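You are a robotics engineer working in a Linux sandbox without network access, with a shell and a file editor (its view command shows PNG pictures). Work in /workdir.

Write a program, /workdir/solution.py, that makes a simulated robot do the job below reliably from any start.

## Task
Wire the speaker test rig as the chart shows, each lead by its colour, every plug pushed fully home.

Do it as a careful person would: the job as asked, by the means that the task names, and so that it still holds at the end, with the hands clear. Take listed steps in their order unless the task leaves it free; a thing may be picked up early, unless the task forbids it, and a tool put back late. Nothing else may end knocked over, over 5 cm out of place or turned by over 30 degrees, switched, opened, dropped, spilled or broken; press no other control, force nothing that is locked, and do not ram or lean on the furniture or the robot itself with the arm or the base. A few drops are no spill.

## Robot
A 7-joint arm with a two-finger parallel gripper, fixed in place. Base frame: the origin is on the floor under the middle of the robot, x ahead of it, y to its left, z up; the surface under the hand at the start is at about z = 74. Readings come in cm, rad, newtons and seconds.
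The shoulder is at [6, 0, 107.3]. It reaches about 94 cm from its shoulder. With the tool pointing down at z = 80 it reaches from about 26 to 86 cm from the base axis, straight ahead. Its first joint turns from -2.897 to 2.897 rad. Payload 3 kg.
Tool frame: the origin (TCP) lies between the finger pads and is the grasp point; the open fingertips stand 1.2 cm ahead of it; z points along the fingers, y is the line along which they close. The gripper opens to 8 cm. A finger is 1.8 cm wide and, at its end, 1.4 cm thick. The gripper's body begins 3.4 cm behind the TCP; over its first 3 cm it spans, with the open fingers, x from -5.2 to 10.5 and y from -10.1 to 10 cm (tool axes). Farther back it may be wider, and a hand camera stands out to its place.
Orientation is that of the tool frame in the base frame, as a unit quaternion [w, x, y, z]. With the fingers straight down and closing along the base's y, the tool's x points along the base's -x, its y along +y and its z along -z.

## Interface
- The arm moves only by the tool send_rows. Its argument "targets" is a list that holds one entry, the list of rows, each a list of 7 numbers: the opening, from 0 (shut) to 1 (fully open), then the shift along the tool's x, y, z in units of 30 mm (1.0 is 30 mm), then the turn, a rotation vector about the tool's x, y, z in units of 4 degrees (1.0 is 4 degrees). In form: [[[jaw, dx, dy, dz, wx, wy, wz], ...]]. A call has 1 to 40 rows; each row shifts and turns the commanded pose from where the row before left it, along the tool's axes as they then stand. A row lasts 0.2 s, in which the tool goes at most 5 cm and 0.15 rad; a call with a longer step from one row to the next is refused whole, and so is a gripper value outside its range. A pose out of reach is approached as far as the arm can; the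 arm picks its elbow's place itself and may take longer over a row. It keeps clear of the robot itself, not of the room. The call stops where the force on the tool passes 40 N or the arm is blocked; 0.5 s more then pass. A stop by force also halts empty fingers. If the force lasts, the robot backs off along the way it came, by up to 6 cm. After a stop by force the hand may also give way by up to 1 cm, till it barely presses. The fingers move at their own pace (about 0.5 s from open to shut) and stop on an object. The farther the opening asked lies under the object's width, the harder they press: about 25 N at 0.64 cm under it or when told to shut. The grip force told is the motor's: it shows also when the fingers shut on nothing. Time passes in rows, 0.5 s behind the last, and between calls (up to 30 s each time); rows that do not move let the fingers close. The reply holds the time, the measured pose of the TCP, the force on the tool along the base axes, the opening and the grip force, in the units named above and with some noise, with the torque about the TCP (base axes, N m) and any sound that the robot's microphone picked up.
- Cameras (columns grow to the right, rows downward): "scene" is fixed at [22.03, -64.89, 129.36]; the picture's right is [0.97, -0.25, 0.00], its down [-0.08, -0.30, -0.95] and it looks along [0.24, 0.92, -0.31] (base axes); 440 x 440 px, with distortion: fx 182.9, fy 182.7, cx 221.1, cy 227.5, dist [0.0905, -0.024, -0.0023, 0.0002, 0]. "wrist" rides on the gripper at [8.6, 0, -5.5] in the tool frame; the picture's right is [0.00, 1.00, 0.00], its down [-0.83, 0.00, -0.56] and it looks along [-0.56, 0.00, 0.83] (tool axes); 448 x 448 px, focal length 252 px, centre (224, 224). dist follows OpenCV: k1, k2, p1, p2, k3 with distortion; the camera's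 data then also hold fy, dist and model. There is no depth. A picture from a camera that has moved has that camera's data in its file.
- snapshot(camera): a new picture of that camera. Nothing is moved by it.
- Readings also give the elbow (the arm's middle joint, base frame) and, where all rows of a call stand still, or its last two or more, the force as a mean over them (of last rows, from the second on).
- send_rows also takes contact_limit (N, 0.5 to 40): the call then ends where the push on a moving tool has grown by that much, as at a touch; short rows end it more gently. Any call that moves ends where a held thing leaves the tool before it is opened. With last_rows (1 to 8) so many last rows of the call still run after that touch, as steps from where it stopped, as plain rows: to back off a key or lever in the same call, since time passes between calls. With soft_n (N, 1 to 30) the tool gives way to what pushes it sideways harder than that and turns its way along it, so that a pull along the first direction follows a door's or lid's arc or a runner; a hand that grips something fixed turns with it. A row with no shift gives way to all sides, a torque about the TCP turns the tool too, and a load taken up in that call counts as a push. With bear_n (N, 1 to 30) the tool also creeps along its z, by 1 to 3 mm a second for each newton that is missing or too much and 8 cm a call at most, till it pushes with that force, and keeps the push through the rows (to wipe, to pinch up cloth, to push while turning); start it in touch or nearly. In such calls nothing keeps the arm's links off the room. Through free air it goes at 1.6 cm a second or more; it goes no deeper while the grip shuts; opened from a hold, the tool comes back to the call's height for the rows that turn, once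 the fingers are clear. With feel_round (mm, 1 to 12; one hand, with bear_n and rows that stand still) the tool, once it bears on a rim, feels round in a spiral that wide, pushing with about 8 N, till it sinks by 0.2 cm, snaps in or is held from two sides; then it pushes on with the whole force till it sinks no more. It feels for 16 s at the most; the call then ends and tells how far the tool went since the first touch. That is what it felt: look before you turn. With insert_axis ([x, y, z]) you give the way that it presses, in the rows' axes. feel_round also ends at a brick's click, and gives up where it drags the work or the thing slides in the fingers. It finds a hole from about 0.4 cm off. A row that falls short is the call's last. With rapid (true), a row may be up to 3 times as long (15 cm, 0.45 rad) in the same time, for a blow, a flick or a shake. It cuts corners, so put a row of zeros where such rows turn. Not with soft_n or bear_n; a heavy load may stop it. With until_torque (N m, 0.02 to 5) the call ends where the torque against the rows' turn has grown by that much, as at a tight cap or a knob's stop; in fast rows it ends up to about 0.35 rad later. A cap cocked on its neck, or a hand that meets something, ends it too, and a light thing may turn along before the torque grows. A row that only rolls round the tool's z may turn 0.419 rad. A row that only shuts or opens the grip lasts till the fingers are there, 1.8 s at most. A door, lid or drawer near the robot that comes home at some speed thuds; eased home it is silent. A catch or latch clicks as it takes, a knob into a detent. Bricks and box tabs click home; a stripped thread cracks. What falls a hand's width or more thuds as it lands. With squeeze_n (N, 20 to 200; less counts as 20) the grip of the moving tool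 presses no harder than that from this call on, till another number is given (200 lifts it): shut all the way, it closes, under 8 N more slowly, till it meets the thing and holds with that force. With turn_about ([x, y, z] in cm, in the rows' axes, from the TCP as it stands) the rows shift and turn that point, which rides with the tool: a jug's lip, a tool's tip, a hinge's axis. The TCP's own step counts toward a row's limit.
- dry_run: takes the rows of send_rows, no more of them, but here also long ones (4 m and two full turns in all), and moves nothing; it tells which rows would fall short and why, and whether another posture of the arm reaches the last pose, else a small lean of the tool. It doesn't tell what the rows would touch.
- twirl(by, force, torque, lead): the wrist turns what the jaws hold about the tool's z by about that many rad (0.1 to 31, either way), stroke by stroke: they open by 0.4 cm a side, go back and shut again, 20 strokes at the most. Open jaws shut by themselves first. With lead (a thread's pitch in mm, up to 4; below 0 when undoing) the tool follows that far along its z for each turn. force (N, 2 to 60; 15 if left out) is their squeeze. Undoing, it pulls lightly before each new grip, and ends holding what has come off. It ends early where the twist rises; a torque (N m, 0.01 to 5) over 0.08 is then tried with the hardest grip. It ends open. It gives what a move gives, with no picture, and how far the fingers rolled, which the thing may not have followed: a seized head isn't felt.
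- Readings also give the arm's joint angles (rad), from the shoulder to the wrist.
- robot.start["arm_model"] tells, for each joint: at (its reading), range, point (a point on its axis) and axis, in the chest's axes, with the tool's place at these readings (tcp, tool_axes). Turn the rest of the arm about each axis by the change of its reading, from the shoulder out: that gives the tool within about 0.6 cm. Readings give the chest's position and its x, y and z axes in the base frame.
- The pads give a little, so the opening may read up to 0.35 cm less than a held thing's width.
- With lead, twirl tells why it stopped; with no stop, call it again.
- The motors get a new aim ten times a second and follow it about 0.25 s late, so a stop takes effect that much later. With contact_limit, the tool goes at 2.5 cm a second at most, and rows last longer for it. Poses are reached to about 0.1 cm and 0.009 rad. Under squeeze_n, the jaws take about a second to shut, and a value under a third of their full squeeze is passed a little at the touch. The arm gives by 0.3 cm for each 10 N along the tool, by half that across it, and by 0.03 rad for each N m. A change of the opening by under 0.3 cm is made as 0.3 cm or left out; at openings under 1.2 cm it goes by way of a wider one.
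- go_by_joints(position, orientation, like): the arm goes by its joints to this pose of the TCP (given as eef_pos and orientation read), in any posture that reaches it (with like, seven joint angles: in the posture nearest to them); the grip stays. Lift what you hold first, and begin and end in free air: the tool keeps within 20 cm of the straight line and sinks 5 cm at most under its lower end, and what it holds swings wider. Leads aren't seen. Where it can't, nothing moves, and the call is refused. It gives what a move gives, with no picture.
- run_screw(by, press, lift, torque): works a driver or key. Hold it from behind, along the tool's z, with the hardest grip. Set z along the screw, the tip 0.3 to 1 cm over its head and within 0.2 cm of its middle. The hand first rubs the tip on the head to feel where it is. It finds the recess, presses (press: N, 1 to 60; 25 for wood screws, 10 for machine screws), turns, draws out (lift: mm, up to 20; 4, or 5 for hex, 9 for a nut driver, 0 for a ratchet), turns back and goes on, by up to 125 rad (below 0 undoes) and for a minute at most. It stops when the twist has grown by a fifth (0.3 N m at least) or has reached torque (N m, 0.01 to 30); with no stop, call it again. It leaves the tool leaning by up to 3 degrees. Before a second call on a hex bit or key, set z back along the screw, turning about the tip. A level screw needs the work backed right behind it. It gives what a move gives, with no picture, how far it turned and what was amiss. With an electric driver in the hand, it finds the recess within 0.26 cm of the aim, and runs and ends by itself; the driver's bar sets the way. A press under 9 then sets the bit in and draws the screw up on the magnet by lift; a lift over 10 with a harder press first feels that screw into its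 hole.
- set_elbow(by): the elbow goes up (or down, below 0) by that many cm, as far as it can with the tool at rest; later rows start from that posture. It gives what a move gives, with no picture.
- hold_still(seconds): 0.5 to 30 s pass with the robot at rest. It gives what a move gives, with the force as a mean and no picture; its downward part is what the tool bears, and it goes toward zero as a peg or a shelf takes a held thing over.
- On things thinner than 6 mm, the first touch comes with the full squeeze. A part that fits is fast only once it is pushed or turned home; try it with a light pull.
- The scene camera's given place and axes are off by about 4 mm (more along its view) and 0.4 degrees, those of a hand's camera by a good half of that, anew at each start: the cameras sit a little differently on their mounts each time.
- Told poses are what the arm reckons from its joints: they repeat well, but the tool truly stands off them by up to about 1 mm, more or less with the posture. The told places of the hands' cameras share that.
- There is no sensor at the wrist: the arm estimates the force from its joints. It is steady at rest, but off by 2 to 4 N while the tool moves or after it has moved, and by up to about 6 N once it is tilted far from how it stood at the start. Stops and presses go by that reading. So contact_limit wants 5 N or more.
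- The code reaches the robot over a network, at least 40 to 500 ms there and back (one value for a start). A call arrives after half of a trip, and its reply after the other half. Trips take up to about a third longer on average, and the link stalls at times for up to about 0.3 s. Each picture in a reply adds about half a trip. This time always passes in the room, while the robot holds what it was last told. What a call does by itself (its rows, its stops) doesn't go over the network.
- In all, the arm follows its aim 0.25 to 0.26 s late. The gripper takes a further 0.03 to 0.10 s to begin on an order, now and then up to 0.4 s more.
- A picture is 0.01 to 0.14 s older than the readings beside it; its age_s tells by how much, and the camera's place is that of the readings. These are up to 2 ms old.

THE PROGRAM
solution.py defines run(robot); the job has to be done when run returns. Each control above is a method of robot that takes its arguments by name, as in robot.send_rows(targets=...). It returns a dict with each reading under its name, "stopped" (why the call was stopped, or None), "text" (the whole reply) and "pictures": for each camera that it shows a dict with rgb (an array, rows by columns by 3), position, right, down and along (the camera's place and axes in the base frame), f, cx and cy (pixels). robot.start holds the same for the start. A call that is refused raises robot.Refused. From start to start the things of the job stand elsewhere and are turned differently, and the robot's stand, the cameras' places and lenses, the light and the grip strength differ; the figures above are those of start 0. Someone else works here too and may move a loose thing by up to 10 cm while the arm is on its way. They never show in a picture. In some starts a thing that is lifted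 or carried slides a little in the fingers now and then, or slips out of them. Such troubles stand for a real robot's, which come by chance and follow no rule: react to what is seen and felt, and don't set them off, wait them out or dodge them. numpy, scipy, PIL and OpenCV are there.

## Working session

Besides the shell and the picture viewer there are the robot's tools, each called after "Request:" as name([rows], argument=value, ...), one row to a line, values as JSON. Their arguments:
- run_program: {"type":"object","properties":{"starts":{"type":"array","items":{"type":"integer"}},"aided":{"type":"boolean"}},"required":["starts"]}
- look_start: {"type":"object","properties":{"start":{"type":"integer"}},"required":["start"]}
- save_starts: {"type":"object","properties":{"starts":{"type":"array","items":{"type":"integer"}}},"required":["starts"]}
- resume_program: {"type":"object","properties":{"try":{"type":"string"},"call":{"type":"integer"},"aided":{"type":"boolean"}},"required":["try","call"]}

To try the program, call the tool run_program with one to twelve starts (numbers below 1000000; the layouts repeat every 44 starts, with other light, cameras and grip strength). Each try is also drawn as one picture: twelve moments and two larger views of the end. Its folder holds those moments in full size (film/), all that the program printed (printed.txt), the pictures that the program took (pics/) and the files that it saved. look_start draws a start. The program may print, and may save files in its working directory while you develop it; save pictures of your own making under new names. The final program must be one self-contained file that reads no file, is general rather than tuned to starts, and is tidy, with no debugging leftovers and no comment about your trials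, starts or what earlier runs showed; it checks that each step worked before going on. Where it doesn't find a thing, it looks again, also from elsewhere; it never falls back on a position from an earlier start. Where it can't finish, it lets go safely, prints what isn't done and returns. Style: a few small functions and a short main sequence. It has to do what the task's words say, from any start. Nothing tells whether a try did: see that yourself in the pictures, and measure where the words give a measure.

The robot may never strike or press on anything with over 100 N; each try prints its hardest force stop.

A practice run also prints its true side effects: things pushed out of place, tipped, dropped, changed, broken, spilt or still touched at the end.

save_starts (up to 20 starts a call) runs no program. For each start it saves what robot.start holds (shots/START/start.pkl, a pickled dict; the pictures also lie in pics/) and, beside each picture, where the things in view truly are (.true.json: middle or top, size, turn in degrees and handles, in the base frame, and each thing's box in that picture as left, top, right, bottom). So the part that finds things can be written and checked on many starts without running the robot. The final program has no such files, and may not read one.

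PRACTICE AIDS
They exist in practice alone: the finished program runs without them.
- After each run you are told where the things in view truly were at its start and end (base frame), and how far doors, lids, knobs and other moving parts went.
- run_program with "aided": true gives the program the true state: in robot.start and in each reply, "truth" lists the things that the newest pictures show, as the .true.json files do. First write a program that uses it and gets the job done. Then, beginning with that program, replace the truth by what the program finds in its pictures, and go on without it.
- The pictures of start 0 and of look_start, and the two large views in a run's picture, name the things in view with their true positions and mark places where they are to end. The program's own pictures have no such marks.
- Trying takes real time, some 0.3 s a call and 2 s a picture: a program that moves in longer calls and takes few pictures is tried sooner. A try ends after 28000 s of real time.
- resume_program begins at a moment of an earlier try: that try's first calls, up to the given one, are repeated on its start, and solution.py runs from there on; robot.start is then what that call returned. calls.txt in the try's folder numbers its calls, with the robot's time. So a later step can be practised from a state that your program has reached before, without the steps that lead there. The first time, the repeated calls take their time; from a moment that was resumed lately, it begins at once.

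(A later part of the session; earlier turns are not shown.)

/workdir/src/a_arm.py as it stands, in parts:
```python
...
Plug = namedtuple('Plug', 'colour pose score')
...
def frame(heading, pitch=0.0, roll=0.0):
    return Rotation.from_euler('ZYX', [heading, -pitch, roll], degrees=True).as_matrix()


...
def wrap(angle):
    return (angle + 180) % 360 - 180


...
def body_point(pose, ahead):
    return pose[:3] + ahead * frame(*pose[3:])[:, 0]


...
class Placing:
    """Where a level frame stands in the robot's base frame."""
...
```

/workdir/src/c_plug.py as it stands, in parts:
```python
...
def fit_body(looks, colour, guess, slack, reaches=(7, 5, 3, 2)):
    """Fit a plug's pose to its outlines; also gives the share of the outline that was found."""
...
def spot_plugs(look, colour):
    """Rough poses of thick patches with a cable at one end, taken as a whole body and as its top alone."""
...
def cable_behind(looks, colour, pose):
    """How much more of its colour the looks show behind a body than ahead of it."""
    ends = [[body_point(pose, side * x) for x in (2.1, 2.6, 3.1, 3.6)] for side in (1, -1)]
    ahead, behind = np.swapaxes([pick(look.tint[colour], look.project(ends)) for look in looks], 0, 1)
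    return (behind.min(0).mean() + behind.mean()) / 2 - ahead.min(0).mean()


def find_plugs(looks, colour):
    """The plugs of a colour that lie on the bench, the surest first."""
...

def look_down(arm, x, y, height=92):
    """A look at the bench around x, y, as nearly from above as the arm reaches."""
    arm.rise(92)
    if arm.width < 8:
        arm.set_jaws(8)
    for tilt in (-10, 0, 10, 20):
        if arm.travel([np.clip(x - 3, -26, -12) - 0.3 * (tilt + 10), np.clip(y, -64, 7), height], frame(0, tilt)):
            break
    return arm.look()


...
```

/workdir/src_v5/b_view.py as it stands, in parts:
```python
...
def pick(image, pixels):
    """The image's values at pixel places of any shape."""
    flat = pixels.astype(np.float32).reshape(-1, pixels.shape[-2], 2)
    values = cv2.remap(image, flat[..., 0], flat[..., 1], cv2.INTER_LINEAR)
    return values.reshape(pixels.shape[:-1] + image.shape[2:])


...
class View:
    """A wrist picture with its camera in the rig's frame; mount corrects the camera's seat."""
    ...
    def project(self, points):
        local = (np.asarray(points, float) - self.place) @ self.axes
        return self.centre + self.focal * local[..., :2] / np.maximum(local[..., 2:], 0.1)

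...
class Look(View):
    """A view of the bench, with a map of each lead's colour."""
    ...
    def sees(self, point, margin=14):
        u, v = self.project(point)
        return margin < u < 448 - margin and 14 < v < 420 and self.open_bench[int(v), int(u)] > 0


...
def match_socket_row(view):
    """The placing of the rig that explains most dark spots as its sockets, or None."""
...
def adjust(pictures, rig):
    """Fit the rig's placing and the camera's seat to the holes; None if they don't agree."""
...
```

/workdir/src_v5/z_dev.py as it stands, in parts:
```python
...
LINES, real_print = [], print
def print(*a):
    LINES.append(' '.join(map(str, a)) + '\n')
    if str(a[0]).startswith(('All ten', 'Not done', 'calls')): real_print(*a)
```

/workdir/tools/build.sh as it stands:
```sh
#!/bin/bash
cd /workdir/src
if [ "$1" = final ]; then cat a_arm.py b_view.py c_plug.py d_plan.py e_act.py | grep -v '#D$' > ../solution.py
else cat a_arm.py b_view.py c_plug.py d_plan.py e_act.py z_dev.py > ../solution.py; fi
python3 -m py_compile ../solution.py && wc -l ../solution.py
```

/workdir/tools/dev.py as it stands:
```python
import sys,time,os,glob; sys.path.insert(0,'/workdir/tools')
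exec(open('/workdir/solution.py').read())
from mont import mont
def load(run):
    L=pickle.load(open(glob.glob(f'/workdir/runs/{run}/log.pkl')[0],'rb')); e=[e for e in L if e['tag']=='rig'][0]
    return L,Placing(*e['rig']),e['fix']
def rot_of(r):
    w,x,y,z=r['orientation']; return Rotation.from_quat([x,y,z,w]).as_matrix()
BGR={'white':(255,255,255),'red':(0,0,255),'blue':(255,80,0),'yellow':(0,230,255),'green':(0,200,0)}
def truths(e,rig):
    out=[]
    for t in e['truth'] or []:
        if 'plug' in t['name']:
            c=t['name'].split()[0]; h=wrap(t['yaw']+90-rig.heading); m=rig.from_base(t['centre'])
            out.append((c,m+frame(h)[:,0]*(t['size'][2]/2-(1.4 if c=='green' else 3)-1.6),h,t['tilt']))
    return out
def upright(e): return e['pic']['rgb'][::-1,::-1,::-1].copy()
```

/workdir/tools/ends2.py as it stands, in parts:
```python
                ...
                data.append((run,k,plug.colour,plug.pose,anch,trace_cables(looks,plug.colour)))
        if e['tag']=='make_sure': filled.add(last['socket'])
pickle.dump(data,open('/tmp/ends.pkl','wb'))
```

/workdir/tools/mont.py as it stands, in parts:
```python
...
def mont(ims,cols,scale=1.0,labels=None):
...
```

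Request:
run_program(starts=[4400,8801,13202,17603,22004,26405,30806,35207,39608,44010,48411,52812])

```text
start 4400: the program ran to its end; ended at 837 s after 458 calls; force stops 0; side effects: none; picture: runs/040_start4400/film.png
truly, at the start (base frame, cm): white lead middle [39.8, 27.5, 74.3]; white plug middle [46.2, 38.6, 74.7], turned -42.0 degrees; white plug middle [51.1, 33.7, 74.7], turned -48.0 degrees; red lead middle [30.5, 28.0, 74.3]; red plug middle [31.9, 40.3, 74.7], turned -18.0 degrees; red plug middle [34.9, 39.7, 74.7], turned -7.0 degrees; blue lead middle [61.6, 2.7, 74.4]; blue plug middle [66.1, 14.8, 74.7], turned -36.0 degrees; blue plug middle [71.7, 10.6, 74.7], turned -36.0 degrees; yellow lead middle [44.8, 16.6, 74.3]; yellow plug middle [54.2, 25.4, 74.7], turned -63.0 degrees; yellow plug middle [57.4, 19.2, 74.7], turned -63.0 degrees; green lead middle [67.8, 2.6, 74.3]; green plug middle [78.2, 8.8, 74.7], turned -75.0 degrees; green plug middle [79.8, 2.0, 74.7], turned -74.0 degrees
truly, at the end (base frame, cm): white lead middle [38.3, 34.7, 76.3]; white plug middle [40.4, 48.9, 78.5], turned -45.0 degrees; white plug middle [50.3, 39.0, 78.5], turned -45.0 degrees; red lead middle [39.9, 32.7, 76.2]; red plug middle [44.0, 45.4, 78.5], turned -45.0 degrees; red plug middle [53.5, 35.9, 78.5], turned -45.0 degrees; blue plug middle [58.5, 30.9, 78.5], turned -45.0 degrees; blue plug middle [68.0, 21.4, 78.5], turned -45.0 degrees; yellow plug middle [61.7, 27.7, 78.5], turned -45.0 degrees; yellow plug middle [71.6, 17.8, 78.5], turned -45.0 degrees; green plug middle [76.7, 11.6, 78.5], turned -45.0 degrees; green plug middle [84.8, 3.4, 78.4], turned -45.0 degrees
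All ten plugs are home.

start 8801: the program ran to its end; ended at 1389 s after 759 calls; force stops 0; side effects: none; picture: runs/040_start8801/film.png
truly, at the start (base frame, cm): white lead middle [44.7, 14.7, 74.3]; white plug middle [51.9, 25.4, 74.7], turned -50.0 degrees; white plug middle [56.4, 20.0, 74.7], turned -50.0 degrees; red lead middle [40.4, 24.8, 74.3]; red plug middle [41.6, 37.6, 74.7], turned -21.0 degrees; red plug middle [48.1, 35.1, 74.7], turned -21.0 degrees; blue lead middle [58.6, 3.7, 74.3]; blue plug middle [66.6, 13.7, 74.7], turned -54.0 degrees; blue plug middle [70.7, 8.0, 74.7], turned -54.0 degrees; yellow lead middle [49.1, 12.1, 74.4]; yellow plug middle [55.3, 23.5, 74.7], turned -45.0 degrees; yellow plug middle [60.2, 18.5, 74.7], turned -45.0 degrees; green lead middle [76.8, -7.7, 74.3]; green plug middle [75.3, 4.3, 74.7], turned -10.0 degrees; green plug middle [82.2, 3.1, 74.7], turned -10.0 degrees
truly, at the end (base frame, cm): white lead middle [42.8, 33.3, 77.1]; white plug middle [42.3, 25.5, 75.0], turned -85.0 degrees; red lead middle [40.2, 32.5, 76.1]; blue lead middle [54.7, 17.9, 76.4]; blue plug middle [68.0, 21.4, 78.5], turned -45.0 degrees; yellow lead middle [57.2, 22.7, 77.8]; yellow plug middle [71.5, 17.8, 78.5], turned -46.0 degrees; green lead middle [72.8, -0.4, 76.4]; green plug middle [76.6, 11.6, 78.5], turned -45.0 degrees; green plug middle [84.8, 3.4, 78.5], turned -44.0 degrees; purple cloth middle [96.5, -15.2, 75.4], its own corners [[84.6, -19.9, 75.2], [94.0, -26.0, 74.1], [107.1, -18.5, 74.1], [95.0, -1.1, 74.1]], 34% lying open
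truly, parts that move: door lever turns from 0 (shut) to 40 (open) degrees: -0 at the start, -0 to -0 on the way, -0 at the end
Not done: some plugs could not be found, taken or pushed home. Sockets with no plug home, counted from the left: [3]

start 13202: the program ran to its end; ended at 756 s after 416 calls; force stops 0; side effects: none; picture: runs/040_start13202/film.png
truly, at the start (base frame, cm): white lead middle [27.5, 30.1, 74.3]; white plug middle [36.6, 38.8, 74.7], turned -56.0 degrees; white plug middle [39.9, 33.5, 74.7], turned -63.0 degrees; red lead middle [19.4, 36.2, 74.3]; red plug middle [27.3, 46.4, 74.7], turned -54.0 degrees; red plug middle [31.5, 40.7, 74.7], turned -54.0 degrees; blue lead middle [52.0, 10.7, 74.3]; blue plug middle [61.4, 19.5, 74.7], turned -62.0 degrees; blue plug middle [64.6, 13.3, 74.7], turned -62.0 degrees; yellow lead middle [36.1, 25.0, 74.3]; yellow plug middle [47.6, 31.1, 74.7], turned -76.0 degrees; yellow plug middle [49.0, 24.2, 74.7], turned -78.0 degrees; green lead middle [62.2, 5.0, 74.3]; green plug middle [71.8, 12.5, 74.7], turned -69.0 degrees; green plug middle [74.3, 6.0, 74.7], turned -69.0 degrees
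truly, at the end (base frame, cm): white lead middle [30.8, 42.0, 76.4]; white plug middle [33.4, 56.0, 78.5], turned -45.0 degrees; white plug middle [43.3, 46.1, 78.5], turned -45.0 degrees; red lead middle [32.3, 40.7, 76.3]; red plug middle [36.9, 52.5, 78.5], turned -45.0 degrees; red plug middle [46.4, 42.9, 78.5], turned -45.0 degrees; blue lead middle [47.5, 25.1, 76.4]; yellow lead middle [51.2, 21.5, 76.3]; green lead middle [65.7, 6.7, 76.3]
All ten plugs are home.

start 17603: the program ran to its end; ended at 791 s after 450 calls; force stops 0; side effects: none; picture: runs/040_start17603/film.png
truly, at the start (base frame, cm): white lead middle [43.0, 30.0, 74.3]; white plug middle [48.8, 41.5, 74.7], turned -43.0 degrees; white plug middle [54.0, 36.8, 74.7], turned -43.0 degrees; red lead middle [31.5, 24.9, 74.3]; red plug middle [37.6, 36.2, 74.7], turned -44.0 degrees; red plug middle [42.7, 31.4, 74.7], turned -45.0 degrees; blue lead middle [52.2, 13.5, 74.5]; blue plug middle [62.7, 21.1, 74.7], turned -71.0 degrees; blue plug middle [65.3, 13.7, 74.7], turned -73.0 degrees; yellow lead middle [50.5, 15.5, 74.5]; yellow plug middle [51.9, 28.6, 74.7], turned -22.0 degrees; yellow plug middle [58.2, 25.5, 74.7], turned -21.0 degrees; green lead middle [63.2, -4.7, 74.3]; green plug middle [66.2, 7.1, 74.7], turned -31.0 degrees; green plug middle [72.2, 3.4, 74.7], turned -31.0 degrees
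truly, at the end (base frame, cm): white lead middle [37.0, 42.7, 76.2]; white plug middle [40.4, 56.0, 78.5], turned -45.0 degrees; white plug middle [50.3, 46.1, 78.5], turned -45.0 degrees; red lead middle [41.1, 39.2, 76.3]; red plug middle [44.0, 52.5, 78.5], turned -45.0 degrees; red plug middle [53.5, 42.9, 78.5], turned -45.0 degrees
All ten plugs are home.

start 22004: the program ran to its end; ended at 705 s after 437 calls; force stops 0; side effects: none; picture: runs/040_start22004/film.png
truly, at the start (base frame, cm): white lead middle [36.3, 29.2, 74.3]; white plug middle [41.8, 40.8, 74.7], turned -41.0 degrees; white plug middle [47.1, 36.2, 74.7], turned -41.0 degrees; red lead middle [27.5, 44.7, 74.3]; red plug middle [35.4, 54.8, 74.7], turned -54.0 degrees; red plug middle [39.6, 49.1, 74.7], turned -54.0 degrees; blue lead middle [51.6, 4.3, 74.3]; blue plug middle [56.7, 16.1, 74.7], turned -39.0 degrees; blue plug middle [62.1, 11.7, 74.7], turned -39.0 degrees; yellow lead middle [44.4, 18.2, 74.3]; yellow plug middle [51.8, 28.7, 74.7], turned -51.0 degrees; yellow plug middle [56.2, 23.3, 74.7], turned -51.0 degrees; green lead middle [69.0, -4.1, 74.3]; green plug middle [72.1, 7.6, 74.7], turned -32.0 degrees; green plug middle [78.1, 3.9, 74.7], turned -32.0 degrees
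truly, at the end (base frame, cm): white lead middle [38.3, 41.8, 76.2]; white plug middle [40.5, 56.0, 78.5], turned -45.0 degrees; white plug middle [50.3, 46.1, 78.5], turned -45.0 degrees; red lead middle [39.5, 40.3, 76.4]; red plug middle [44.0, 52.5, 78.5], turned -45.0 degrees; red plug middle [53.5, 42.9, 78.5], turned -45.0 degrees; blue lead middle [54.5, 25.2, 76.4]; blue plug middle [58.5, 38.0, 78.5], turned -45.0 degrees; blue plug middle [68.0, 28.4, 78.5], turned -45.0 degrees; yellow lead middle [58.3, 21.4, 76.3]; yellow plug middle [61.7, 34.8, 78.5], turned -45.0 degrees; yellow plug middle [71.6, 24.9, 78.5], turned -45.0 degrees; green lead middle [72.8, 6.7, 76.3]; green plug middle [76.7, 18.7, 78.5], turned -45.0 degrees; green plug middle [84.8, 10.5, 78.5], turned -45.0 degrees
truly, parts that move: door lever turns from 0 (shut) to 40 (open) degrees: -0 at the start, -0 to -0 on the way, -0 at the end
All ten plugs are home.

start 26405: the program ran to its end; ended at 707 s after 427 calls; force stops 0; side effects: none; picture: runs/040_start26405/film.png
truly, at the start (base frame, cm): white lead middle [38.4, 37.5, 74.3]; white plug middle [41.3, 50.1, 74.7], turned -29.0 degrees; white plug middle [47.4, 46.7, 74.7], turned -29.0 degrees; red lead middle [27.0, 51.9, 74.3]; red plug middle [34.9, 62.0, 74.7], turned -54.0 degrees; red plug middle [39.1, 56.4, 74.7], turned -54.0 degrees; blue lead middle [61.3, 21.5, 74.3]; blue plug middle [65.1, 33.8, 74.7], turned -33.0 degrees; blue plug middle [71.0, 30.0, 74.7], turned -33.0 degrees; yellow lead middle [52.1, 26.0, 74.3]; yellow plug middle [52.7, 38.9, 74.7], turned -18.0 degrees; yellow plug middle [59.4, 36.7, 74.7], turned -18.0 degrees; green lead middle [67.8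, 8.8, 74.3]; green plug middle [73.0, 19.7, 74.7], turned -42.0 degrees; green plug middle [78.2, 15.0, 74.7], turned -42.0 degrees
truly, at the end (base frame, cm): white lead middle [36.8, 57.0, 76.4]; white plug middle [40.4, 70.1, 78.5], turned -45.0 degrees; white plug middle [50.3, 60.2, 78.5], turned -45.0 degrees; red lead middle [40.3, 53.5, 76.3]; red plug middle [44.0, 66.6, 78.5], turned -45.0 degrees; red plug middle [53.5, 57.1, 78.5], turned -45.0 degrees; blue lead middle [54.7, 39.1, 76.4]; blue plug middle [58.5, 52.1, 78.5], turned -45.0 degrees; blue plug middle [68.0, 42.6, 78.5], turned -45.0 degrees; yellow lead middle [58.1, 35.8, 76.3]; yellow plug middle [61.7, 48.9, 78.5], turned -45.0 degrees; yellow plug middle [71.6, 39.0, 78.5], turned -45.0 degrees; green lead middle [72.8, 20.8, 76.3]; green plug middle [76.6, 32.8, 78.5], turned -45.0 degrees; green plug middle [84.8, 24.6, 78.5], turned -44.0 degrees
All ten plugs are home.

start 30806: the program ran to its end; ended at 710 s after 414 calls; force stops 0; side effects: none; picture: runs/040_start30806/film.png
truly, at the start (base frame, cm): white lead middle [35.3, 39.8, 74.3]; white plug middle [46.3, 46.4, 74.7], turned -75.0 degrees; white plug middle [48.1, 39.6, 74.7], turned -75.0 degrees; red lead middle [21.4, 43.0, 74.3]; red plug middle [29.5, 53.0, 74.7], turned -55.0 degrees; red plug middle [33.5, 47.2, 74.7], turned -55.0 degrees; blue lead middle [45.8, 12.5, 74.3]; blue plug middle [56.3, 20.0, 74.7], turned -70.0 degrees; blue plug middle [58.7, 13.5, 74.7], turned -70.0 degrees; yellow lead middle [49.8, 24.2, 74.3]; yellow plug middle [56.1, 35.5, 74.7], turned -45.0 degrees; yellow plug middle [61.0, 30.6, 74.7], turned -45.0 degrees; green lead middle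 [52.8, -1.9, 74.1]; green plug middle [61.2, 6.8, 74.7], turned -61.0 degrees; green plug middle [64.6, 0.7, 74.7], turned -61.0 degrees
truly, at the end (base frame, cm): white lead middle [34.6, 45.4, 76.3]; white plug middle [36.9, 59.5, 78.5], turned -45.0 degrees; white plug middle [46.8, 49.6, 78.5], turned -45.0 degrees; red lead middle [36.1, 43.7, 76.5]; red plug middle [40.4, 56.0, 78.5], turned -45.0 degrees; red plug middle [50.0, 46.5, 78.5], turned -45.0 degrees; green lead middle [68.8, 10.8, 76.3]
All ten plugs are home.

start 35207: the program ran to its end; ended at 811 s after 493 calls; force stops 0; side effects: none; picture: runs/040_start35207/film.png
truly, at the start (base frame, cm): white lead middle [45.8, 12.5, 74.3]; white plug middle [50.2, 23.7, 74.7], turned -41.0 degrees; white plug middle [56.8, 20.6, 74.7], turned -42.0 degrees; red lead middle [40.1, 27.7, 74.3]; red plug middle [39.0, 40.5, 74.7], turned -11.0 degrees; red plug middle [45.9, 39.2, 74.7], turned -11.0 degrees; blue lead middle [52.6, 1.9, 74.3]; blue plug middle [59.0, 13.1, 74.7], turned -45.0 degrees; blue plug middle [63.9, 8.1, 74.7], turned -45.0 degrees; yellow lead middle [47.1, 12.0, 74.4]; yellow plug middle [54.6, 23.1, 74.7], turned -46.0 degrees; yellow plug middle [58.4, 17.0, 74.7], turned -48.0 degrees; green lead middle [70.1, -10.9, 74.3]; green plug middle [73.5, 0.7, 74.7], turned -33.0 degrees; green plug middle [79.4, -3.1, 74.7], turned -33.0 degrees
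truly, at the end (base frame, cm): white lead middle [36.5, 36.2, 76.4]; white plug middle [40.4, 48.9, 78.5], turned -45.0 degrees; white plug middle [50.3, 39.0, 78.5], turned -45.0 degrees; red lead middle [40.4, 32.2, 76.3]; red plug middle [44.0, 45.4, 78.5], turned -45.0 degrees; red plug middle [53.5, 35.9, 78.5], turned -45.0 degrees; blue lead middle [55.2, 17.2, 76.7]; yellow lead middle [56.9, 17.1, 77.9]
All ten plugs are home.

start 39608: the program ran to its end; ended at 691 s after 441 calls; force stops 0; side effects: none; picture: runs/040_start39608/film.png
truly, at the start (base frame, cm): white lead middle [46.2, 18.9, 74.3]; white plug middle [50.9, 30.9, 74.7], turned -37.0 degrees; white plug middle [56.5, 26.7, 74.7], turned -37.0 degrees; red lead middle [33.9, 33.1, 74.3]; red plug middle [43.2, 42.1, 74.7], turned -62.0 degrees; red plug middle [46.5, 35.9, 74.7], turned -62.0 degrees; blue lead middle [53.0, 0.5, 74.2]; blue plug middle [57.2, 12.7, 74.7], turned -35.0 degrees; blue plug middle [63.0, 8.8, 74.7], turned -35.0 degrees; yellow lead middle [62.9, 6.5, 74.3]; yellow plug middle [66.4, 18.9, 74.7], turned -32.0 degrees; yellow plug middle [72.4, 15.3, 74.7], turned -32.0 degrees; green lead middle [80.6, -10.4, 74.3]; green plug middle [85.3, 0.7, 74.7], turned -40.0 degrees; green plug middle [90.7, -3.8, 74.7], turned -40.0 degrees
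truly, at the end (base frame, cm): white lead middle [43.9, 35.8, 76.4]; white plug middle [47.5, 48.9, 78.5], turned -45.0 degrees; white plug middle [57.4, 39.0, 78.5], turned -45.0 degrees; red lead middle [47.4, 32.3, 76.3]; red plug middle [51.1, 45.4, 78.5], turned -45.0 degrees; red plug middle [60.6, 35.9, 78.5], turned -45.0 degrees; blue lead middle [61.7, 17.9, 76.4]; blue plug middle [65.6, 30.9, 78.5], turned -45.0 degrees; blue plug middle [75.1, 21.4, 78.5], turned -45.0 degrees; yellow lead middle [65.1, 14.5, 76.3]; yellow plug middle [68.7, 27.7, 78.5], turned -45.0 degrees; yellow plug middle [78.6, 17.8, 78.5], turned -45.0 degrees; green lead middle [79.9, -0.4, 76.4]; green plug middle [83.7, 11.6, 78.5], turned -45.0 degrees; green plug middle [91.9, 3.4, 78.5], turned -45.0 degrees
All ten plugs are home.

start 44010: the program ran to its end; ended at 799 s after 500 calls; force stops 0; side effects: none; picture: runs/040_start44010/film.png
truly, at the start (base frame, cm): white lead middle [27.7, 31.5, 74.3]; white plug middle [35.7, 41.6, 74.7], turned -54.0 degrees; white plug middle [39.8, 35.9, 74.7], turned -54.0 degrees; red lead middle [20.7, 40.4, 74.3]; red plug middle [25.5, 52.4, 74.7], turned -37.0 degrees; red plug middle [31.0, 48.1, 74.7], turned -37.0 degrees; blue lead middle [47.4, 7.8, 74.3]; blue plug middle [54.4, 18.6, 74.7], turned -49.0 degrees; blue plug middle [59.0, 13.3, 74.7], turned -49.0 degrees; yellow lead middle [40.4, 26.9, 74.3]; yellow plug middle [51.5, 33.7, 74.7], turned -74.0 degrees; yellow plug middle [53.3, 26.9, 74.7], turned -74.0 degrees; green lead middle [66.6, 2.7, 74.3]; green plug middle [73.7, 12.5, 74.7], turned -52.0 degrees; green plug middle [77.9, 7.0, 74.7], turned -52.0 degrees
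truly, at the end (base frame, cm): white lead middle [30.8, 42.0, 76.3]; white plug middle [33.4, 56.0, 78.5], turned -45.0 degrees; white plug middle [43.3, 46.1, 78.5], turned -45.0 degrees; red lead middle [32.4, 40.3, 76.5]; red plug middle [36.9, 52.5, 78.5], turned -45.0 degrees; red plug middle [46.5, 42.9, 78.5], turned -45.0 degrees
All ten plugs are home.

start 48411: the program ran to its end; ended at 658 s after 438 calls; force stops 0; side effects: none; picture: runs/040_start48411/film.png
truly, at the start (base frame, cm): white lead middle [50.0, 24.9, 74.3]; white plug middle [56.1, 36.3, 74.7], turned -45.0 degrees; white plug middle [61.1, 31.4, 74.7], turned -45.0 degrees; red lead middle [40.4, 40.9, 74.3]; red plug middle [42.7, 53.6, 74.7], turned -26.0 degrees; red plug middle [49.0, 50.5, 74.7], turned -26.0 degrees; blue lead middle [62.2, 6.1, 74.3]; blue plug middle [61.2, 19.0, 74.7], turned -11.0 degrees; blue plug middle [68.0, 17.4, 74.7], turned -10.0 degrees; yellow lead middle [50.5, 19.8, 74.4]; yellow plug middle [55.9, 31.5, 74.7], turned -41.0 degrees; yellow plug middle [61.2, 26.9, 74.7], turned -41.0 degrees; green lead middle [62.7, -4.1, 74.3]; green plug middle [68.1, 7.0, 74.7], turned -40.0 degrees; green plug middle [73.1, 1.8, 74.7], turned -44.0 degrees
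truly, at the end (base frame, cm): white lead middle [40.2, 46.5, 76.4]; white plug middle [44.0, 59.5, 78.5], turned -45.0 degrees; white plug middle [53.9, 49.6, 78.5], turned -45.0 degrees; red lead middle [43.9, 42.8, 76.3]; red plug middle [47.5, 56.0, 78.5], turned -45.0 degrees; red plug middle [57.1, 46.5, 78.5], turned -45.0 degrees; blue lead middle [58.2, 28.5, 76.4]; yellow lead middle [61.8, 25.0, 76.3]
All ten plugs are home.

start 52812: the program ran to its end; ended at 652 s after 421 calls; force stops 0; side effects: none; picture: runs/040_start52812/film.png
truly, at the start (base frame, cm): white lead middle [34.8, 32.2, 74.3]; white plug middle [42.0, 42.8, 74.7], turned -50.0 degrees; white plug middle [46.5, 37.5, 74.7], turned -50.0 degrees; red lead middle [27.2, 46.5, 74.3]; red plug middle [35.1, 56.6, 74.7], turned -54.0 degrees; red plug middle [39.3, 51.0, 74.7], turned -54.0 degrees; blue lead middle [46.8, 7.6, 74.2]; blue plug middle [52.4, 19.2, 74.7], turned -41.0 degrees; blue plug middle [57.6, 14.6, 74.7], turned -41.0 degrees; yellow lead middle [47.6, 26.6, 74.3]; yellow plug middle [55.6, 36.7, 74.7], turned -54.0 degrees; yellow plug middle [59.7, 31.0, 74.7], turned -54.0 degrees; green lead middle [59.3, -1.9, 74.3]; green plug middle [66.5, 7.9, 74.7], turned -53.0 degrees; green plug middle [70.7, 2.3, 74.7], turned -53.0 degrees
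truly, at the end (base frame, cm): white lead middle [34.5, 45.4, 76.5]; white plug middle [36.9, 59.5, 78.5], turned -45.0 degrees; white plug middle [46.8, 49.6, 78.5], turned -45.0 degrees; red lead middle [36.0, 43.9, 76.3]; red plug middle [40.4, 56.0, 78.5], turned -45.0 degrees; red plug middle [50.0, 46.5, 78.5], turned -45.0 degrees; blue lead middle [50.9, 28.8, 76.4]; blue plug middle [54.9, 41.5, 78.5], turned -45.0 degrees; blue plug middle [64.5, 32.0, 78.5], turned -45.0 degrees; yellow lead middle [54.7, 25.0, 76.3]; yellow plug middle [58.1, 38.3, 78.5], turned -45.0 degrees; yellow plug middle [68.0, 28.4, 78.5], turned -45.0 degrees; green lead middle [69.1, 10.4, 76.3]; green plug middle [73.1, 22.2, 78.5], turned -45.0 degrees; green plug middle [81.3, 14.1, 78.5], turned -45.0 degrees
truly, parts that move: door lever turns from 0 (shut) to 40 (open) degrees: -0 at the start, -0 to -0 on the way, -0 at the end
All ten plugs are home.
```

```bash
cd /workdir && cp solution.py /tmp/final_v6.py && ls runs/040_start8801 && ls runs/040_start8801/pics | grep png | wc -l && ls runs/040_start8801/pics | grep png | tr '\n' ' ' | cut -c1-600; cat tools/mont.py; python3 - <<'E'
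import re
L=[l.split() for l in open('/workdir/runs/040_start8801/calls.txt')]
s=''.join({'send_rows':'.','snapshot':'S','go_by_joints':'g','dry_run':'d'}.get(l[3],'?') for l in L if len(l)>3)
for i in range(0,len(s),100): print(i+1,s[i:i+100])
E
```

```text
calls.txt
film
film.png
pics
printed.txt
solution.py
158
000_scene.png 000_wrist.png 003_wrist.png 006_wrist.png 008_wrist.png 011_wrist.png 013_wrist.png 016_wrist.png 018_wrist.png 021_wrist.png 023_wrist.png 025_wrist.png 028_wrist.png 031_wrist.png 037_wrist.png 053_wrist.png 069_wrist.png 074_wrist.png 077_wrist.png 083_wrist.png 099_wrist.png 114_wrist.png 119_wrist.png 121_wrist.png 127_wrist.png 142_wrist.png 157_wrist.png 162_wrist.png 164_wrist.png 169_wrist.png 182_wrist.png 184_wrist.png 188_wrist.png 207_wrist.png 209_wrist.png 211_wrist.png 213_wrist.png 218_wrist.png 232_wrist.png 246_wrist.png 251_wrist.png 253_wrist.png 258_wrist.pn
import sys,cv2,numpy as np
def mont(ims,cols,scale=1.0,labels=None):
    ims=[cv2.resize(i,None,fx=scale,fy=scale,interpolation=cv2.INTER_CUBIC if scale>1 else cv2.INTER_AREA) for i in ims]
    h=max(i.shape[0] for i in ims);w=max(i.shape[1] for i in ims)
    rows=(len(ims)+cols-1)//cols
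    o=np.zeros((rows*h,cols*w,3),np.uint8)
    for k,i in enumerate(ims):
        i=i.copy()
        if i.ndim==2:i=cv2.cvtColor(i,cv2.COLOR_GRAY2BGR)
        if labels: cv2.putText(i,str(labels[k]),(4,16),0,0.5,(0,255,255),1)
        o[k//cols*h:k//cols*h+i.shape[0],k%cols*w:k%cols*w+i.shape[1]]=i
    return o
if __name__=='__main__':
    out,cols,scale=sys.argv[1],int(sys.argv[2]),float(sys.argv[3])
    cv2.imwrite(out,mont([cv2.imread(f) for f in sys.argv[4:]],cols,scale,[f[-28:] for f in sys.argv[4:]]))
1 g.S.S.S.S.S.S.SgSgSgSgSgSdd..S.......d....Sd..........S..gSgSdd..S.......d....Sd...........S..gSgSdd
101 ..S.......d....Sd...........S..gSgSdd..S.........gSgSd..S....d.........gSgSgSgSd..S.......d....Sd...
201 ........S..gSgSdd..S.......d.....Sd...........S..gSgSdd..S.......d.....Sd.........gSgSgSgSgSgSgSgSgS
301 gSgSgSgSgSgSgSgSdd..S.......d.....Sd...........S..gSgSd..S....d.........gSgSd..S........gSgSd..S....
401 ......gSgSgSgSdd..S.......d....Sd............S..gSgSd..S........gSgSdd..S.......d....Sd.........S..g
501 SgSdd..S.......d....Sd..........S..gSgSd..S....d.........gSgSd..S........gSgSd..S..........gSgSd..S.
601 ......d....Sd.....Sd..........gSgSd..S.......d....Sd..........gSgS.gSgSgSgSgSgSgSgS..gSgSgSgSgSgSgSg
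701 S..gSgSgSgSgSgSgSgS..gSgSgSgSgSgSgSgS..gSgSgSgSgSgSgSgS....
```

```bash
cd /workdir && cat > tools/pics.py <<'E'
"""pics.py RUN from to [step] [cols] [scale]: montage of a run's own pictures, upright"""
import sys,glob,cv2; sys.path.insert(0,'/workdir/tools')
from mont import mont
F=sorted(glob.glob(f'/workdir/runs/{sys.argv[1]}/pics/*_wrist.png'))
a=[float(v) for v in sys.argv[2:]]+[1,6,0.6][len(sys.argv)-4:]
idx=list(range(len(F)))[int(a[0]):int(a[1]):int(a[2])]
cv2.imwrite('/workdir/v/a.png',mont([cv2.imread(F[i])[::-1,::-1][:400].copy() for i in idx],int(a[3]),a[4],[f"{i} {F[i].split('/')[-1][:3]}" for i in idx]))
E
python3 tools/pics.py 040_start8801 9 57 1 8 0.5
```

```text
(no output)
```

View /workdir/v/a.png

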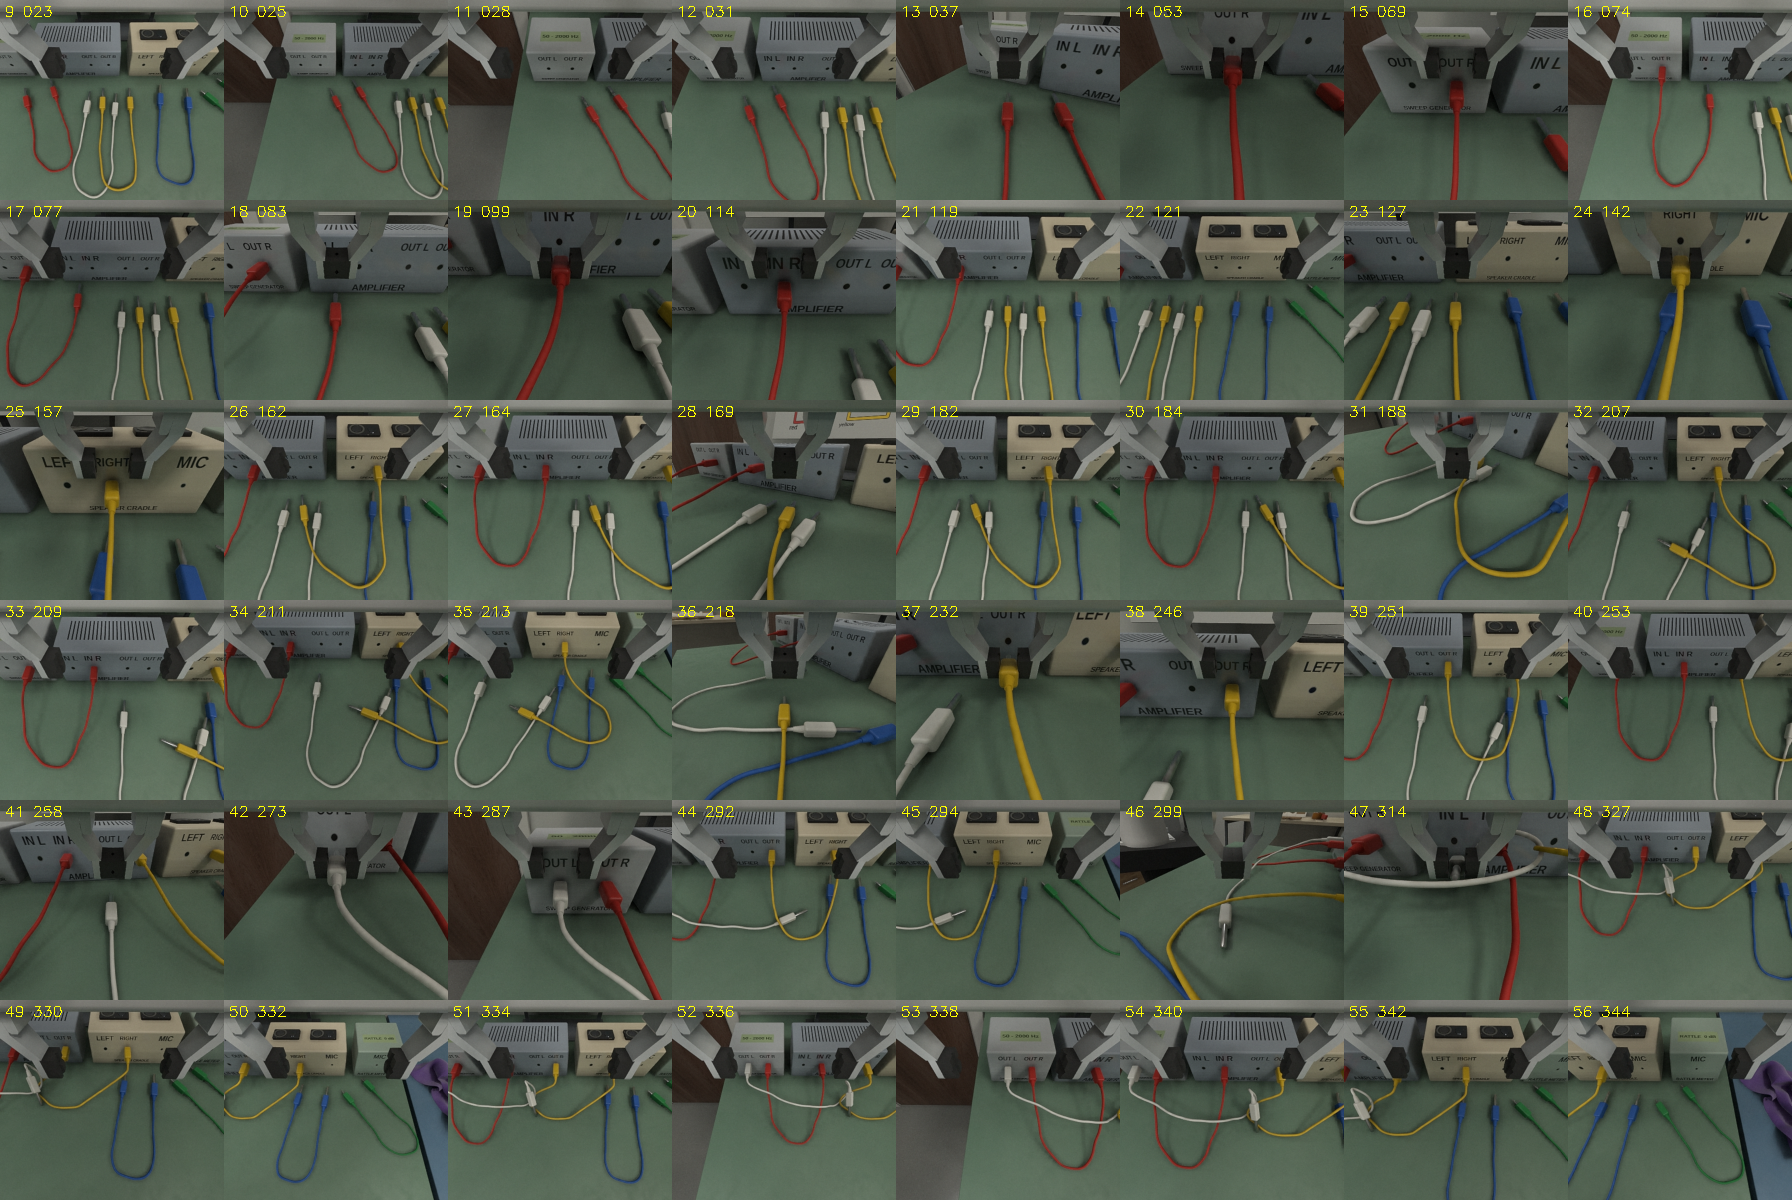

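```bash
cd /workdir && python3 - <<'E'
import glob,cv2,sys
sys.path.insert(0,'/workdir/tools')
from mont import mont
F=sorted(glob.glob('/workdir/runs/040_start8801/pics/*_wrist.png'))
idx=[44,45,46,47,48,54]+list(range(92,116))
cv2.imwrite('/workdir/v/a.png',mont([cv2.imread(F[i])[::-1,::-1][:400].copy() for i in idx],6,0.66,[f"{i} {F[i].split('/')[-1][:3]}" for i in idx]))
E
```

```text
(no output)
```

View /workdir/v/a.png

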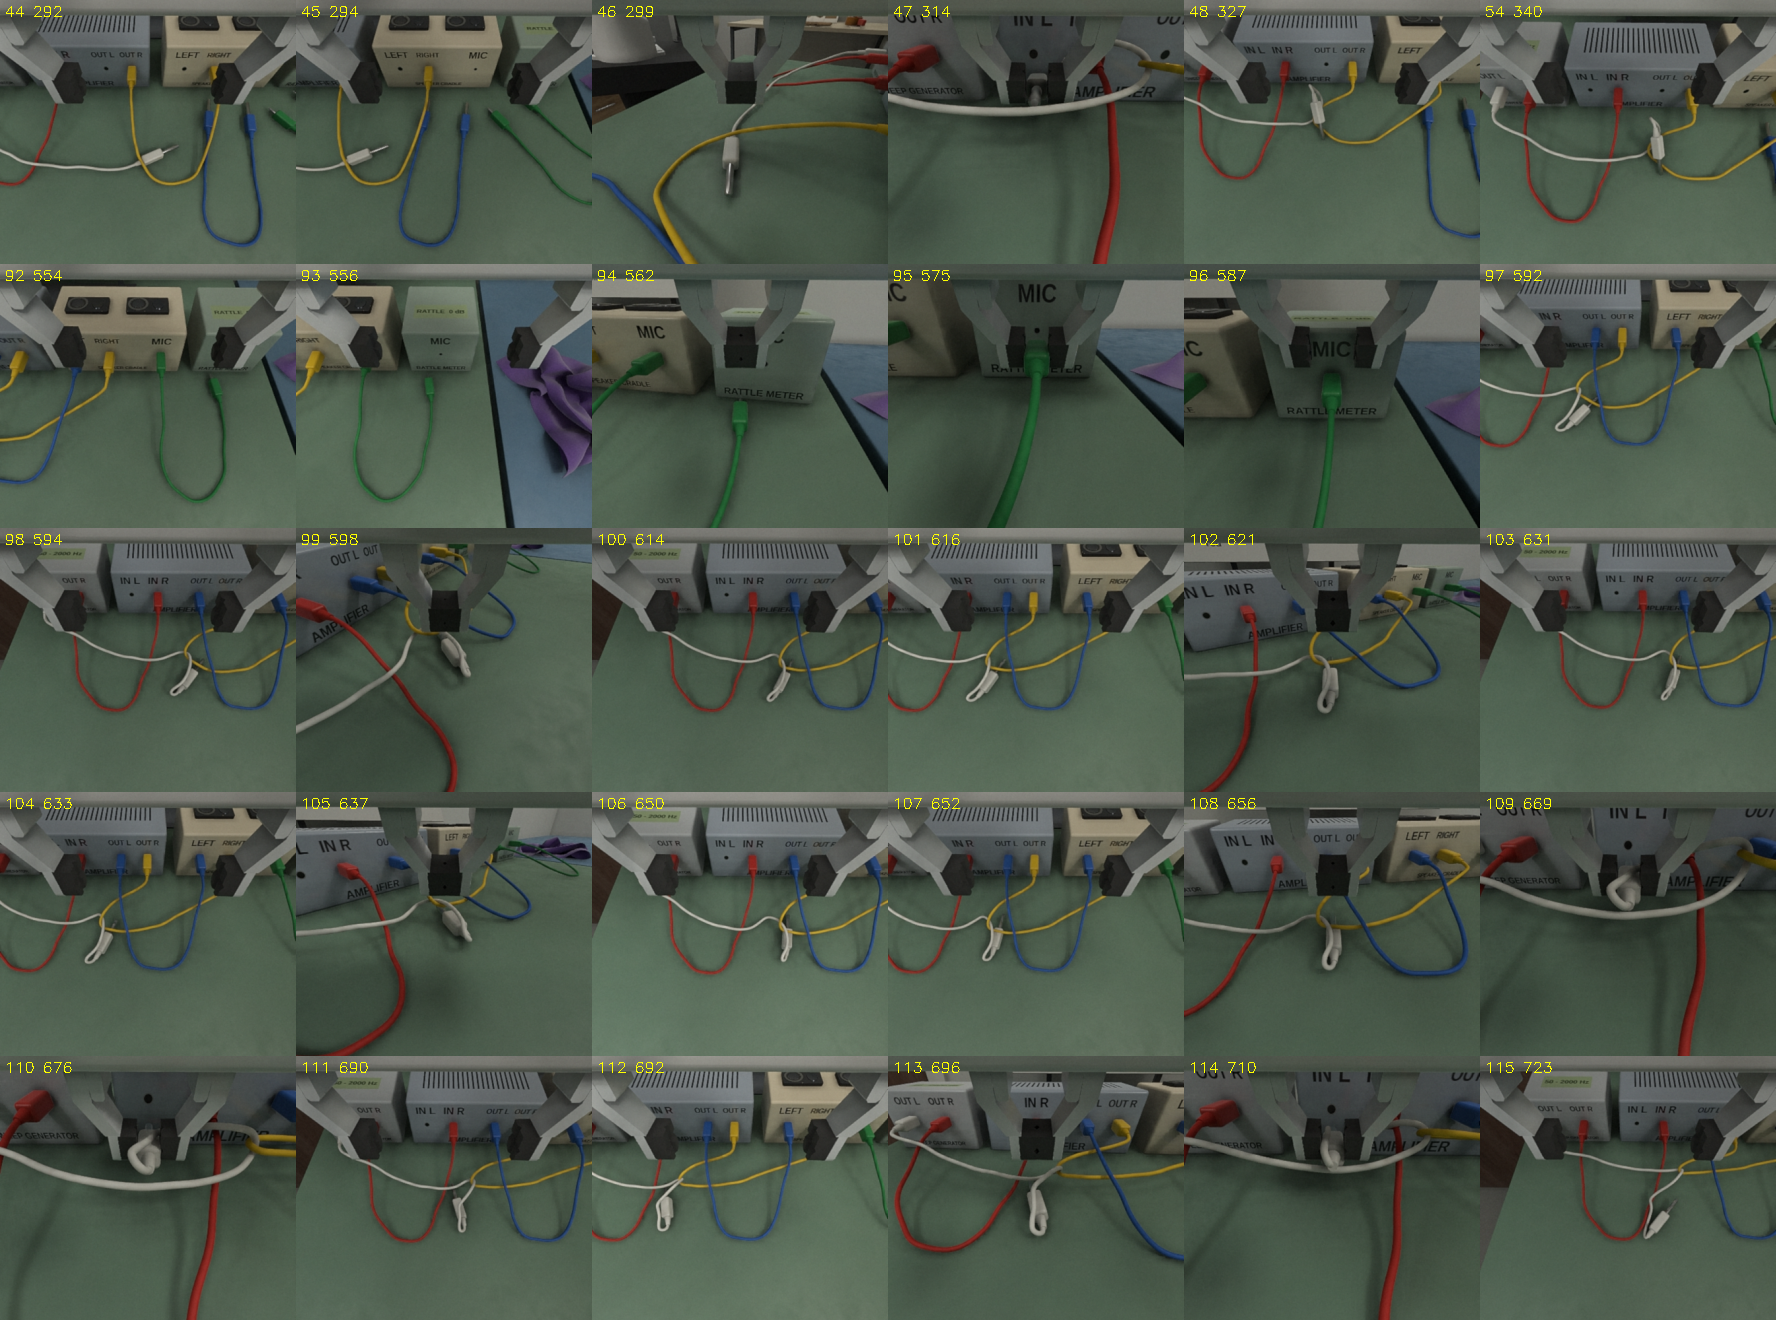

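```bash
cd /workdir && bash tools/build.sh && cat runs/040_start8801/pics/292_wrist.json | head -c 600; cat > tools/raw.py <<'E'
exec(open('/workdir/tools/dev.py').read())
import json
def raw(run):
    F=sorted(glob.glob(f'/workdir/runs/{run}/pics/*_wrist.png')); P=[]
    for f in F:
        j=json.load(open(f[:-4]+'.json')); j['rgb']=cv2.imread(f)[...,::-1].copy(); P.append(j)
    return P
E
python3 - <<'E'
exec(open('/workdir/tools/raw.py').read())
P=raw('040_start8801'); real_print(P[44].keys())
E
```

```text
1262 ../solution.py
{"position": [46.92, 8.82, 98.94], "right": [-0.7104, 0.7038, 0.0019], "down": [0.6417, 0.6466, 0.4123], "along": [0.2891, 0.2942, -0.911], "f": 251.8, "cx": 224.0, "cy": 224.0, "age_s": 0.03}dict_keys(['position', 'right', 'down', 'along', 'f', 'cx', 'cy', 'age_s', 'rgb'])
```

```bash
cd /workdir && python3 - <<'E'
exec(open('/workdir/tools/raw.py').read())
print=real_print
P=raw('040_start8801')
rough=match_socket_row(View(P[0],np.zeros(6),Placing()))
rig,fix=adjust(P[1:7],rough); pickle.dump((rig.origin,rig.heading,fix),open('/tmp/rig8801.pkl','wb'))
looks=[Look(P[j],fix,rig) for j in (44,45)]
for p in find_plugs(looks,'white'): print(p.pose.round(1),round(p.score,2),round(cable_behind(looks,'white',p.pose),2))
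for l in looks:
    for r in spot_plugs(l,'white'):
        pose,share=fit_body(looks,'white',r.pose,(2, 2, 0.3, 30, 6, 8)); print('  ',r.pose.round(1),round(r.score,2),pose.round(1),round(share,2),round(cable_behind(looks,'white',pose),2))
ims=[]
for l in looks:
    u,v=l.project([-13,-33,74.7]).astype(int)
    c=lambda a:a[max(0,v-60):v+60,max(0,u-80):u+80][::-1,::-1].copy()
    ims+=[c(l.rgb[...,::-1]),c((l.tint['white']*255).astype(np.uint8))]
cv2.imwrite('v/a.png',mont(ims,4,2.5))
E
```

```text
cal [40.941 49.395 45.088 -0.004  0.08   0.022 -0.003  0.    -0.004] 29 0.17
[-14.9 -33.6  74.7 116.    0.6  -5.1] 3.24 0.13
   [-15.2 -33.3  74.7 -70.    0.    0. ] 1.43 [-14.9 -33.6  74.7 -64.2  -0.1   5.4] 0.85 -0.09
   [-15.5 -33.3  74.7 -70.    0.    0. ] 1.43 [-14.9 -33.6  74.7 -64.2  -0.2   5.4] 0.85 -0.09
   [-14.6 -33.5  74.7 110.    0.    0. ] 1.5 [-14.9 -33.6  74.7 115.9   0.5  -5.1] 0.83 0.13
   [-14.9 -33.9  74.7 110.    0.    0. ] 1.5 [-14.9 -33.6  74.7 116.    0.6  -5.1] 0.84 0.13
```

View /workdir/v/a.png

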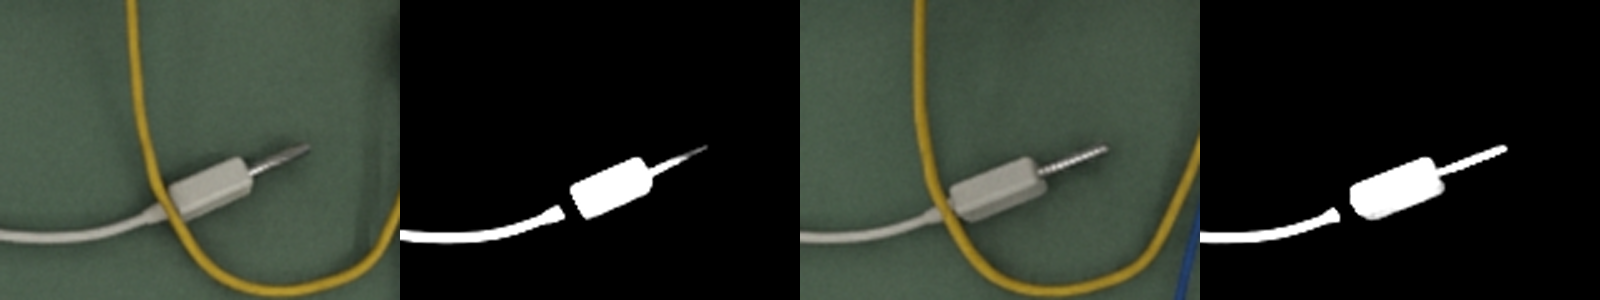

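```bash
cd /workdir && cat > tools/flip.py <<'E'
exec(open('/workdir/tools/raw.py').read())
print=real_print
def far(looks,colour,pose,spread=45,reaches=(2.8,3.4,4,4.6)):
    out=[]
    for side in (-1,1):
        neck=body_point(pose,2.6*side)
        rays=[neck+side*np.outer(reaches,frame(pose[3]+t)[:,0]) for t in range(-spread,spread+1,3)]
        out.append([pick(l.tint[colour],l.project(rays)).mean(1).max() for l in looks])
    return out
data=[]
for d in sys.argv[1:]:
  for run in sorted(glob.glob('/workdir/runs/'+d+'*')):
    run=run.split('/')[-1]
    try: L,rig,fix=load(run)
    except Exception: continue
    for k,e in enumerate(L):
        if e['tag']=='plan':
            plug=Plug(*e['plug'])
            if plug.score==0: continue
            nxt=[x['tag'] for x in L[k+1:k+7]]; nxt=nxt[:nxt.index('look_down')] if 'look_down' in nxt else nxt
            looks=[Look(L[j]['pic'],fix,rig) for j in (k-2,k-1)]
            looks=[l for l in looks if l.sees(plug.pose[:3])]
            if not looks: continue
            fl=np.array([*plug.pose[:3],wrap(plug.pose[3]+180),-plug.pose[4],0])
            data.append(dict(run=run,k=k,c=plug.colour,pose=plug.pose,score=plug.score,ok='make_sure' in nxt,near=cable_behind(looks,plug.colour,plug.pose),nearf=cable_behind(looks,plug.colour,fl),far=far(looks,plug.colour,plug.pose),far60=far(looks,plug.colour,plug.pose,60)))
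pickle.dump(data,open('/tmp/flip_%s.pkl'%sys.argv[1],'wb'))
E
(python3 tools/flip.py 039 037 036 &  python3 tools/flip.py 035 033 032; wait); python3 - <<'E'
import pickle,numpy as np
D=pickle.load(open('/tmp/flip_039.pkl','rb'))+pickle.load(open('/tmp/flip_035.pkl','rb'))
print(len(D))
for c in ('white','red','blue','yellow','green'):
    n=np.array([d['near'] for d in D if d['c']==c]); f=np.array([np.mean(d['far'][0])-np.mean(d['far'][1]) for d in D if d['c']==c])
    print(c,len(n),np.percentile(n,[0,2,10,50]).round(2),np.percentile(f,[0,2,10,50]).round(2))
for d in D:
    f=np.mean(d['far'][0])-np.mean(d['far'][1])
    if d['near']<0.25 or f<0.3 or abs(d['pose'][3])>100: print(d['run'],d['k'],d['c'],d['pose'][[0,1,3]].round(0),'ok' if d['ok'] else '--','s %.1f near %.2f flipped %.2f'%(d['score'],d['near'],d['nearf']),np.round(d['far'],1).tolist())
E
```

```text
802
white 165 [0.12 0.23 0.54 0.94] [0.28 0.5  0.84 1.  ]
red 149 [0.66 0.72 0.97 1.  ] [0.38 0.62 0.86 0.99]
blue 192 [0.66 0.75 0.94 1.  ] [0.22 0.45 0.65 1.  ]
yellow 147 [0.37 0.74 0.98 1.  ] [0.41 0.69 0.89 0.98]
green 149 [0.09 0.49 0.97 1.  ] [0.25 0.45 0.65 1.  ]
039_start190 27 white [-11. -16.   5.] -- s 3.3 near 0.23 flipped 0.03 [[1.0, 1.0], [0.0, 0.0]]
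039_start190 73 green [-13. -40. -37.] -- s 2.9 near 0.23 flipped -0.04 [[0.20000000298023224, 0.20000000298023224], [0.0, 0.0]]
039_start190 77 green [-16. -41.  31.] -- s 2.8 near 0.24 flipped 0.00 [[0.5, 0.800000011920929], [0.0, 0.0]]
039_start234 76 green [-13. -40. -33.] -- s 2.8 near 0.09 flipped -0.01 [[0.20000000298023224, 0.20000000298023224], [0.0, 0.0]]
039_start252 31 white [ -8. -12. -14.] ok s 4.3 near 1.00 flipped -0.99 [[1.0, 1.0], [0.4000000059604645, 1.0]]
035_start66 25 white [-11. -17. -23.] -- s 3.4 near 0.23 flipped 0.06 [[1.0, 0.8999999761581421], [0.0, 0.0]]
035_start76 31 white [ -8. -12. -14.] ok s 4.3 near 1.00 flipped -0.99 [[1.0, 1.0], [0.4000000059604645, 1.0]]
033_start63 58 blue [-15. -46. -62.] ok s 4.3 near 1.00 flipped -1.00 [[0.20000000298023224, 0.20000000298023224], [0.0, 0.0]]
032_start130 37 white [-18. -22. -76.] ok s 3.3 near 0.12 flipped -0.09 [[1.0, 1.0], [0.0, 0.0]]
032_start95 85 white [-15. -27. -73.] ok s 3.4 near 0.14 flipped -0.10 [[1.0, 1.0], [0.0, 0.0]]
032_start99 45 white [-12. -26. -60.] ok s 3.5 near 0.22 flipped -0.17 [[1.0, 1.0], [0.0, 0.0]]
```

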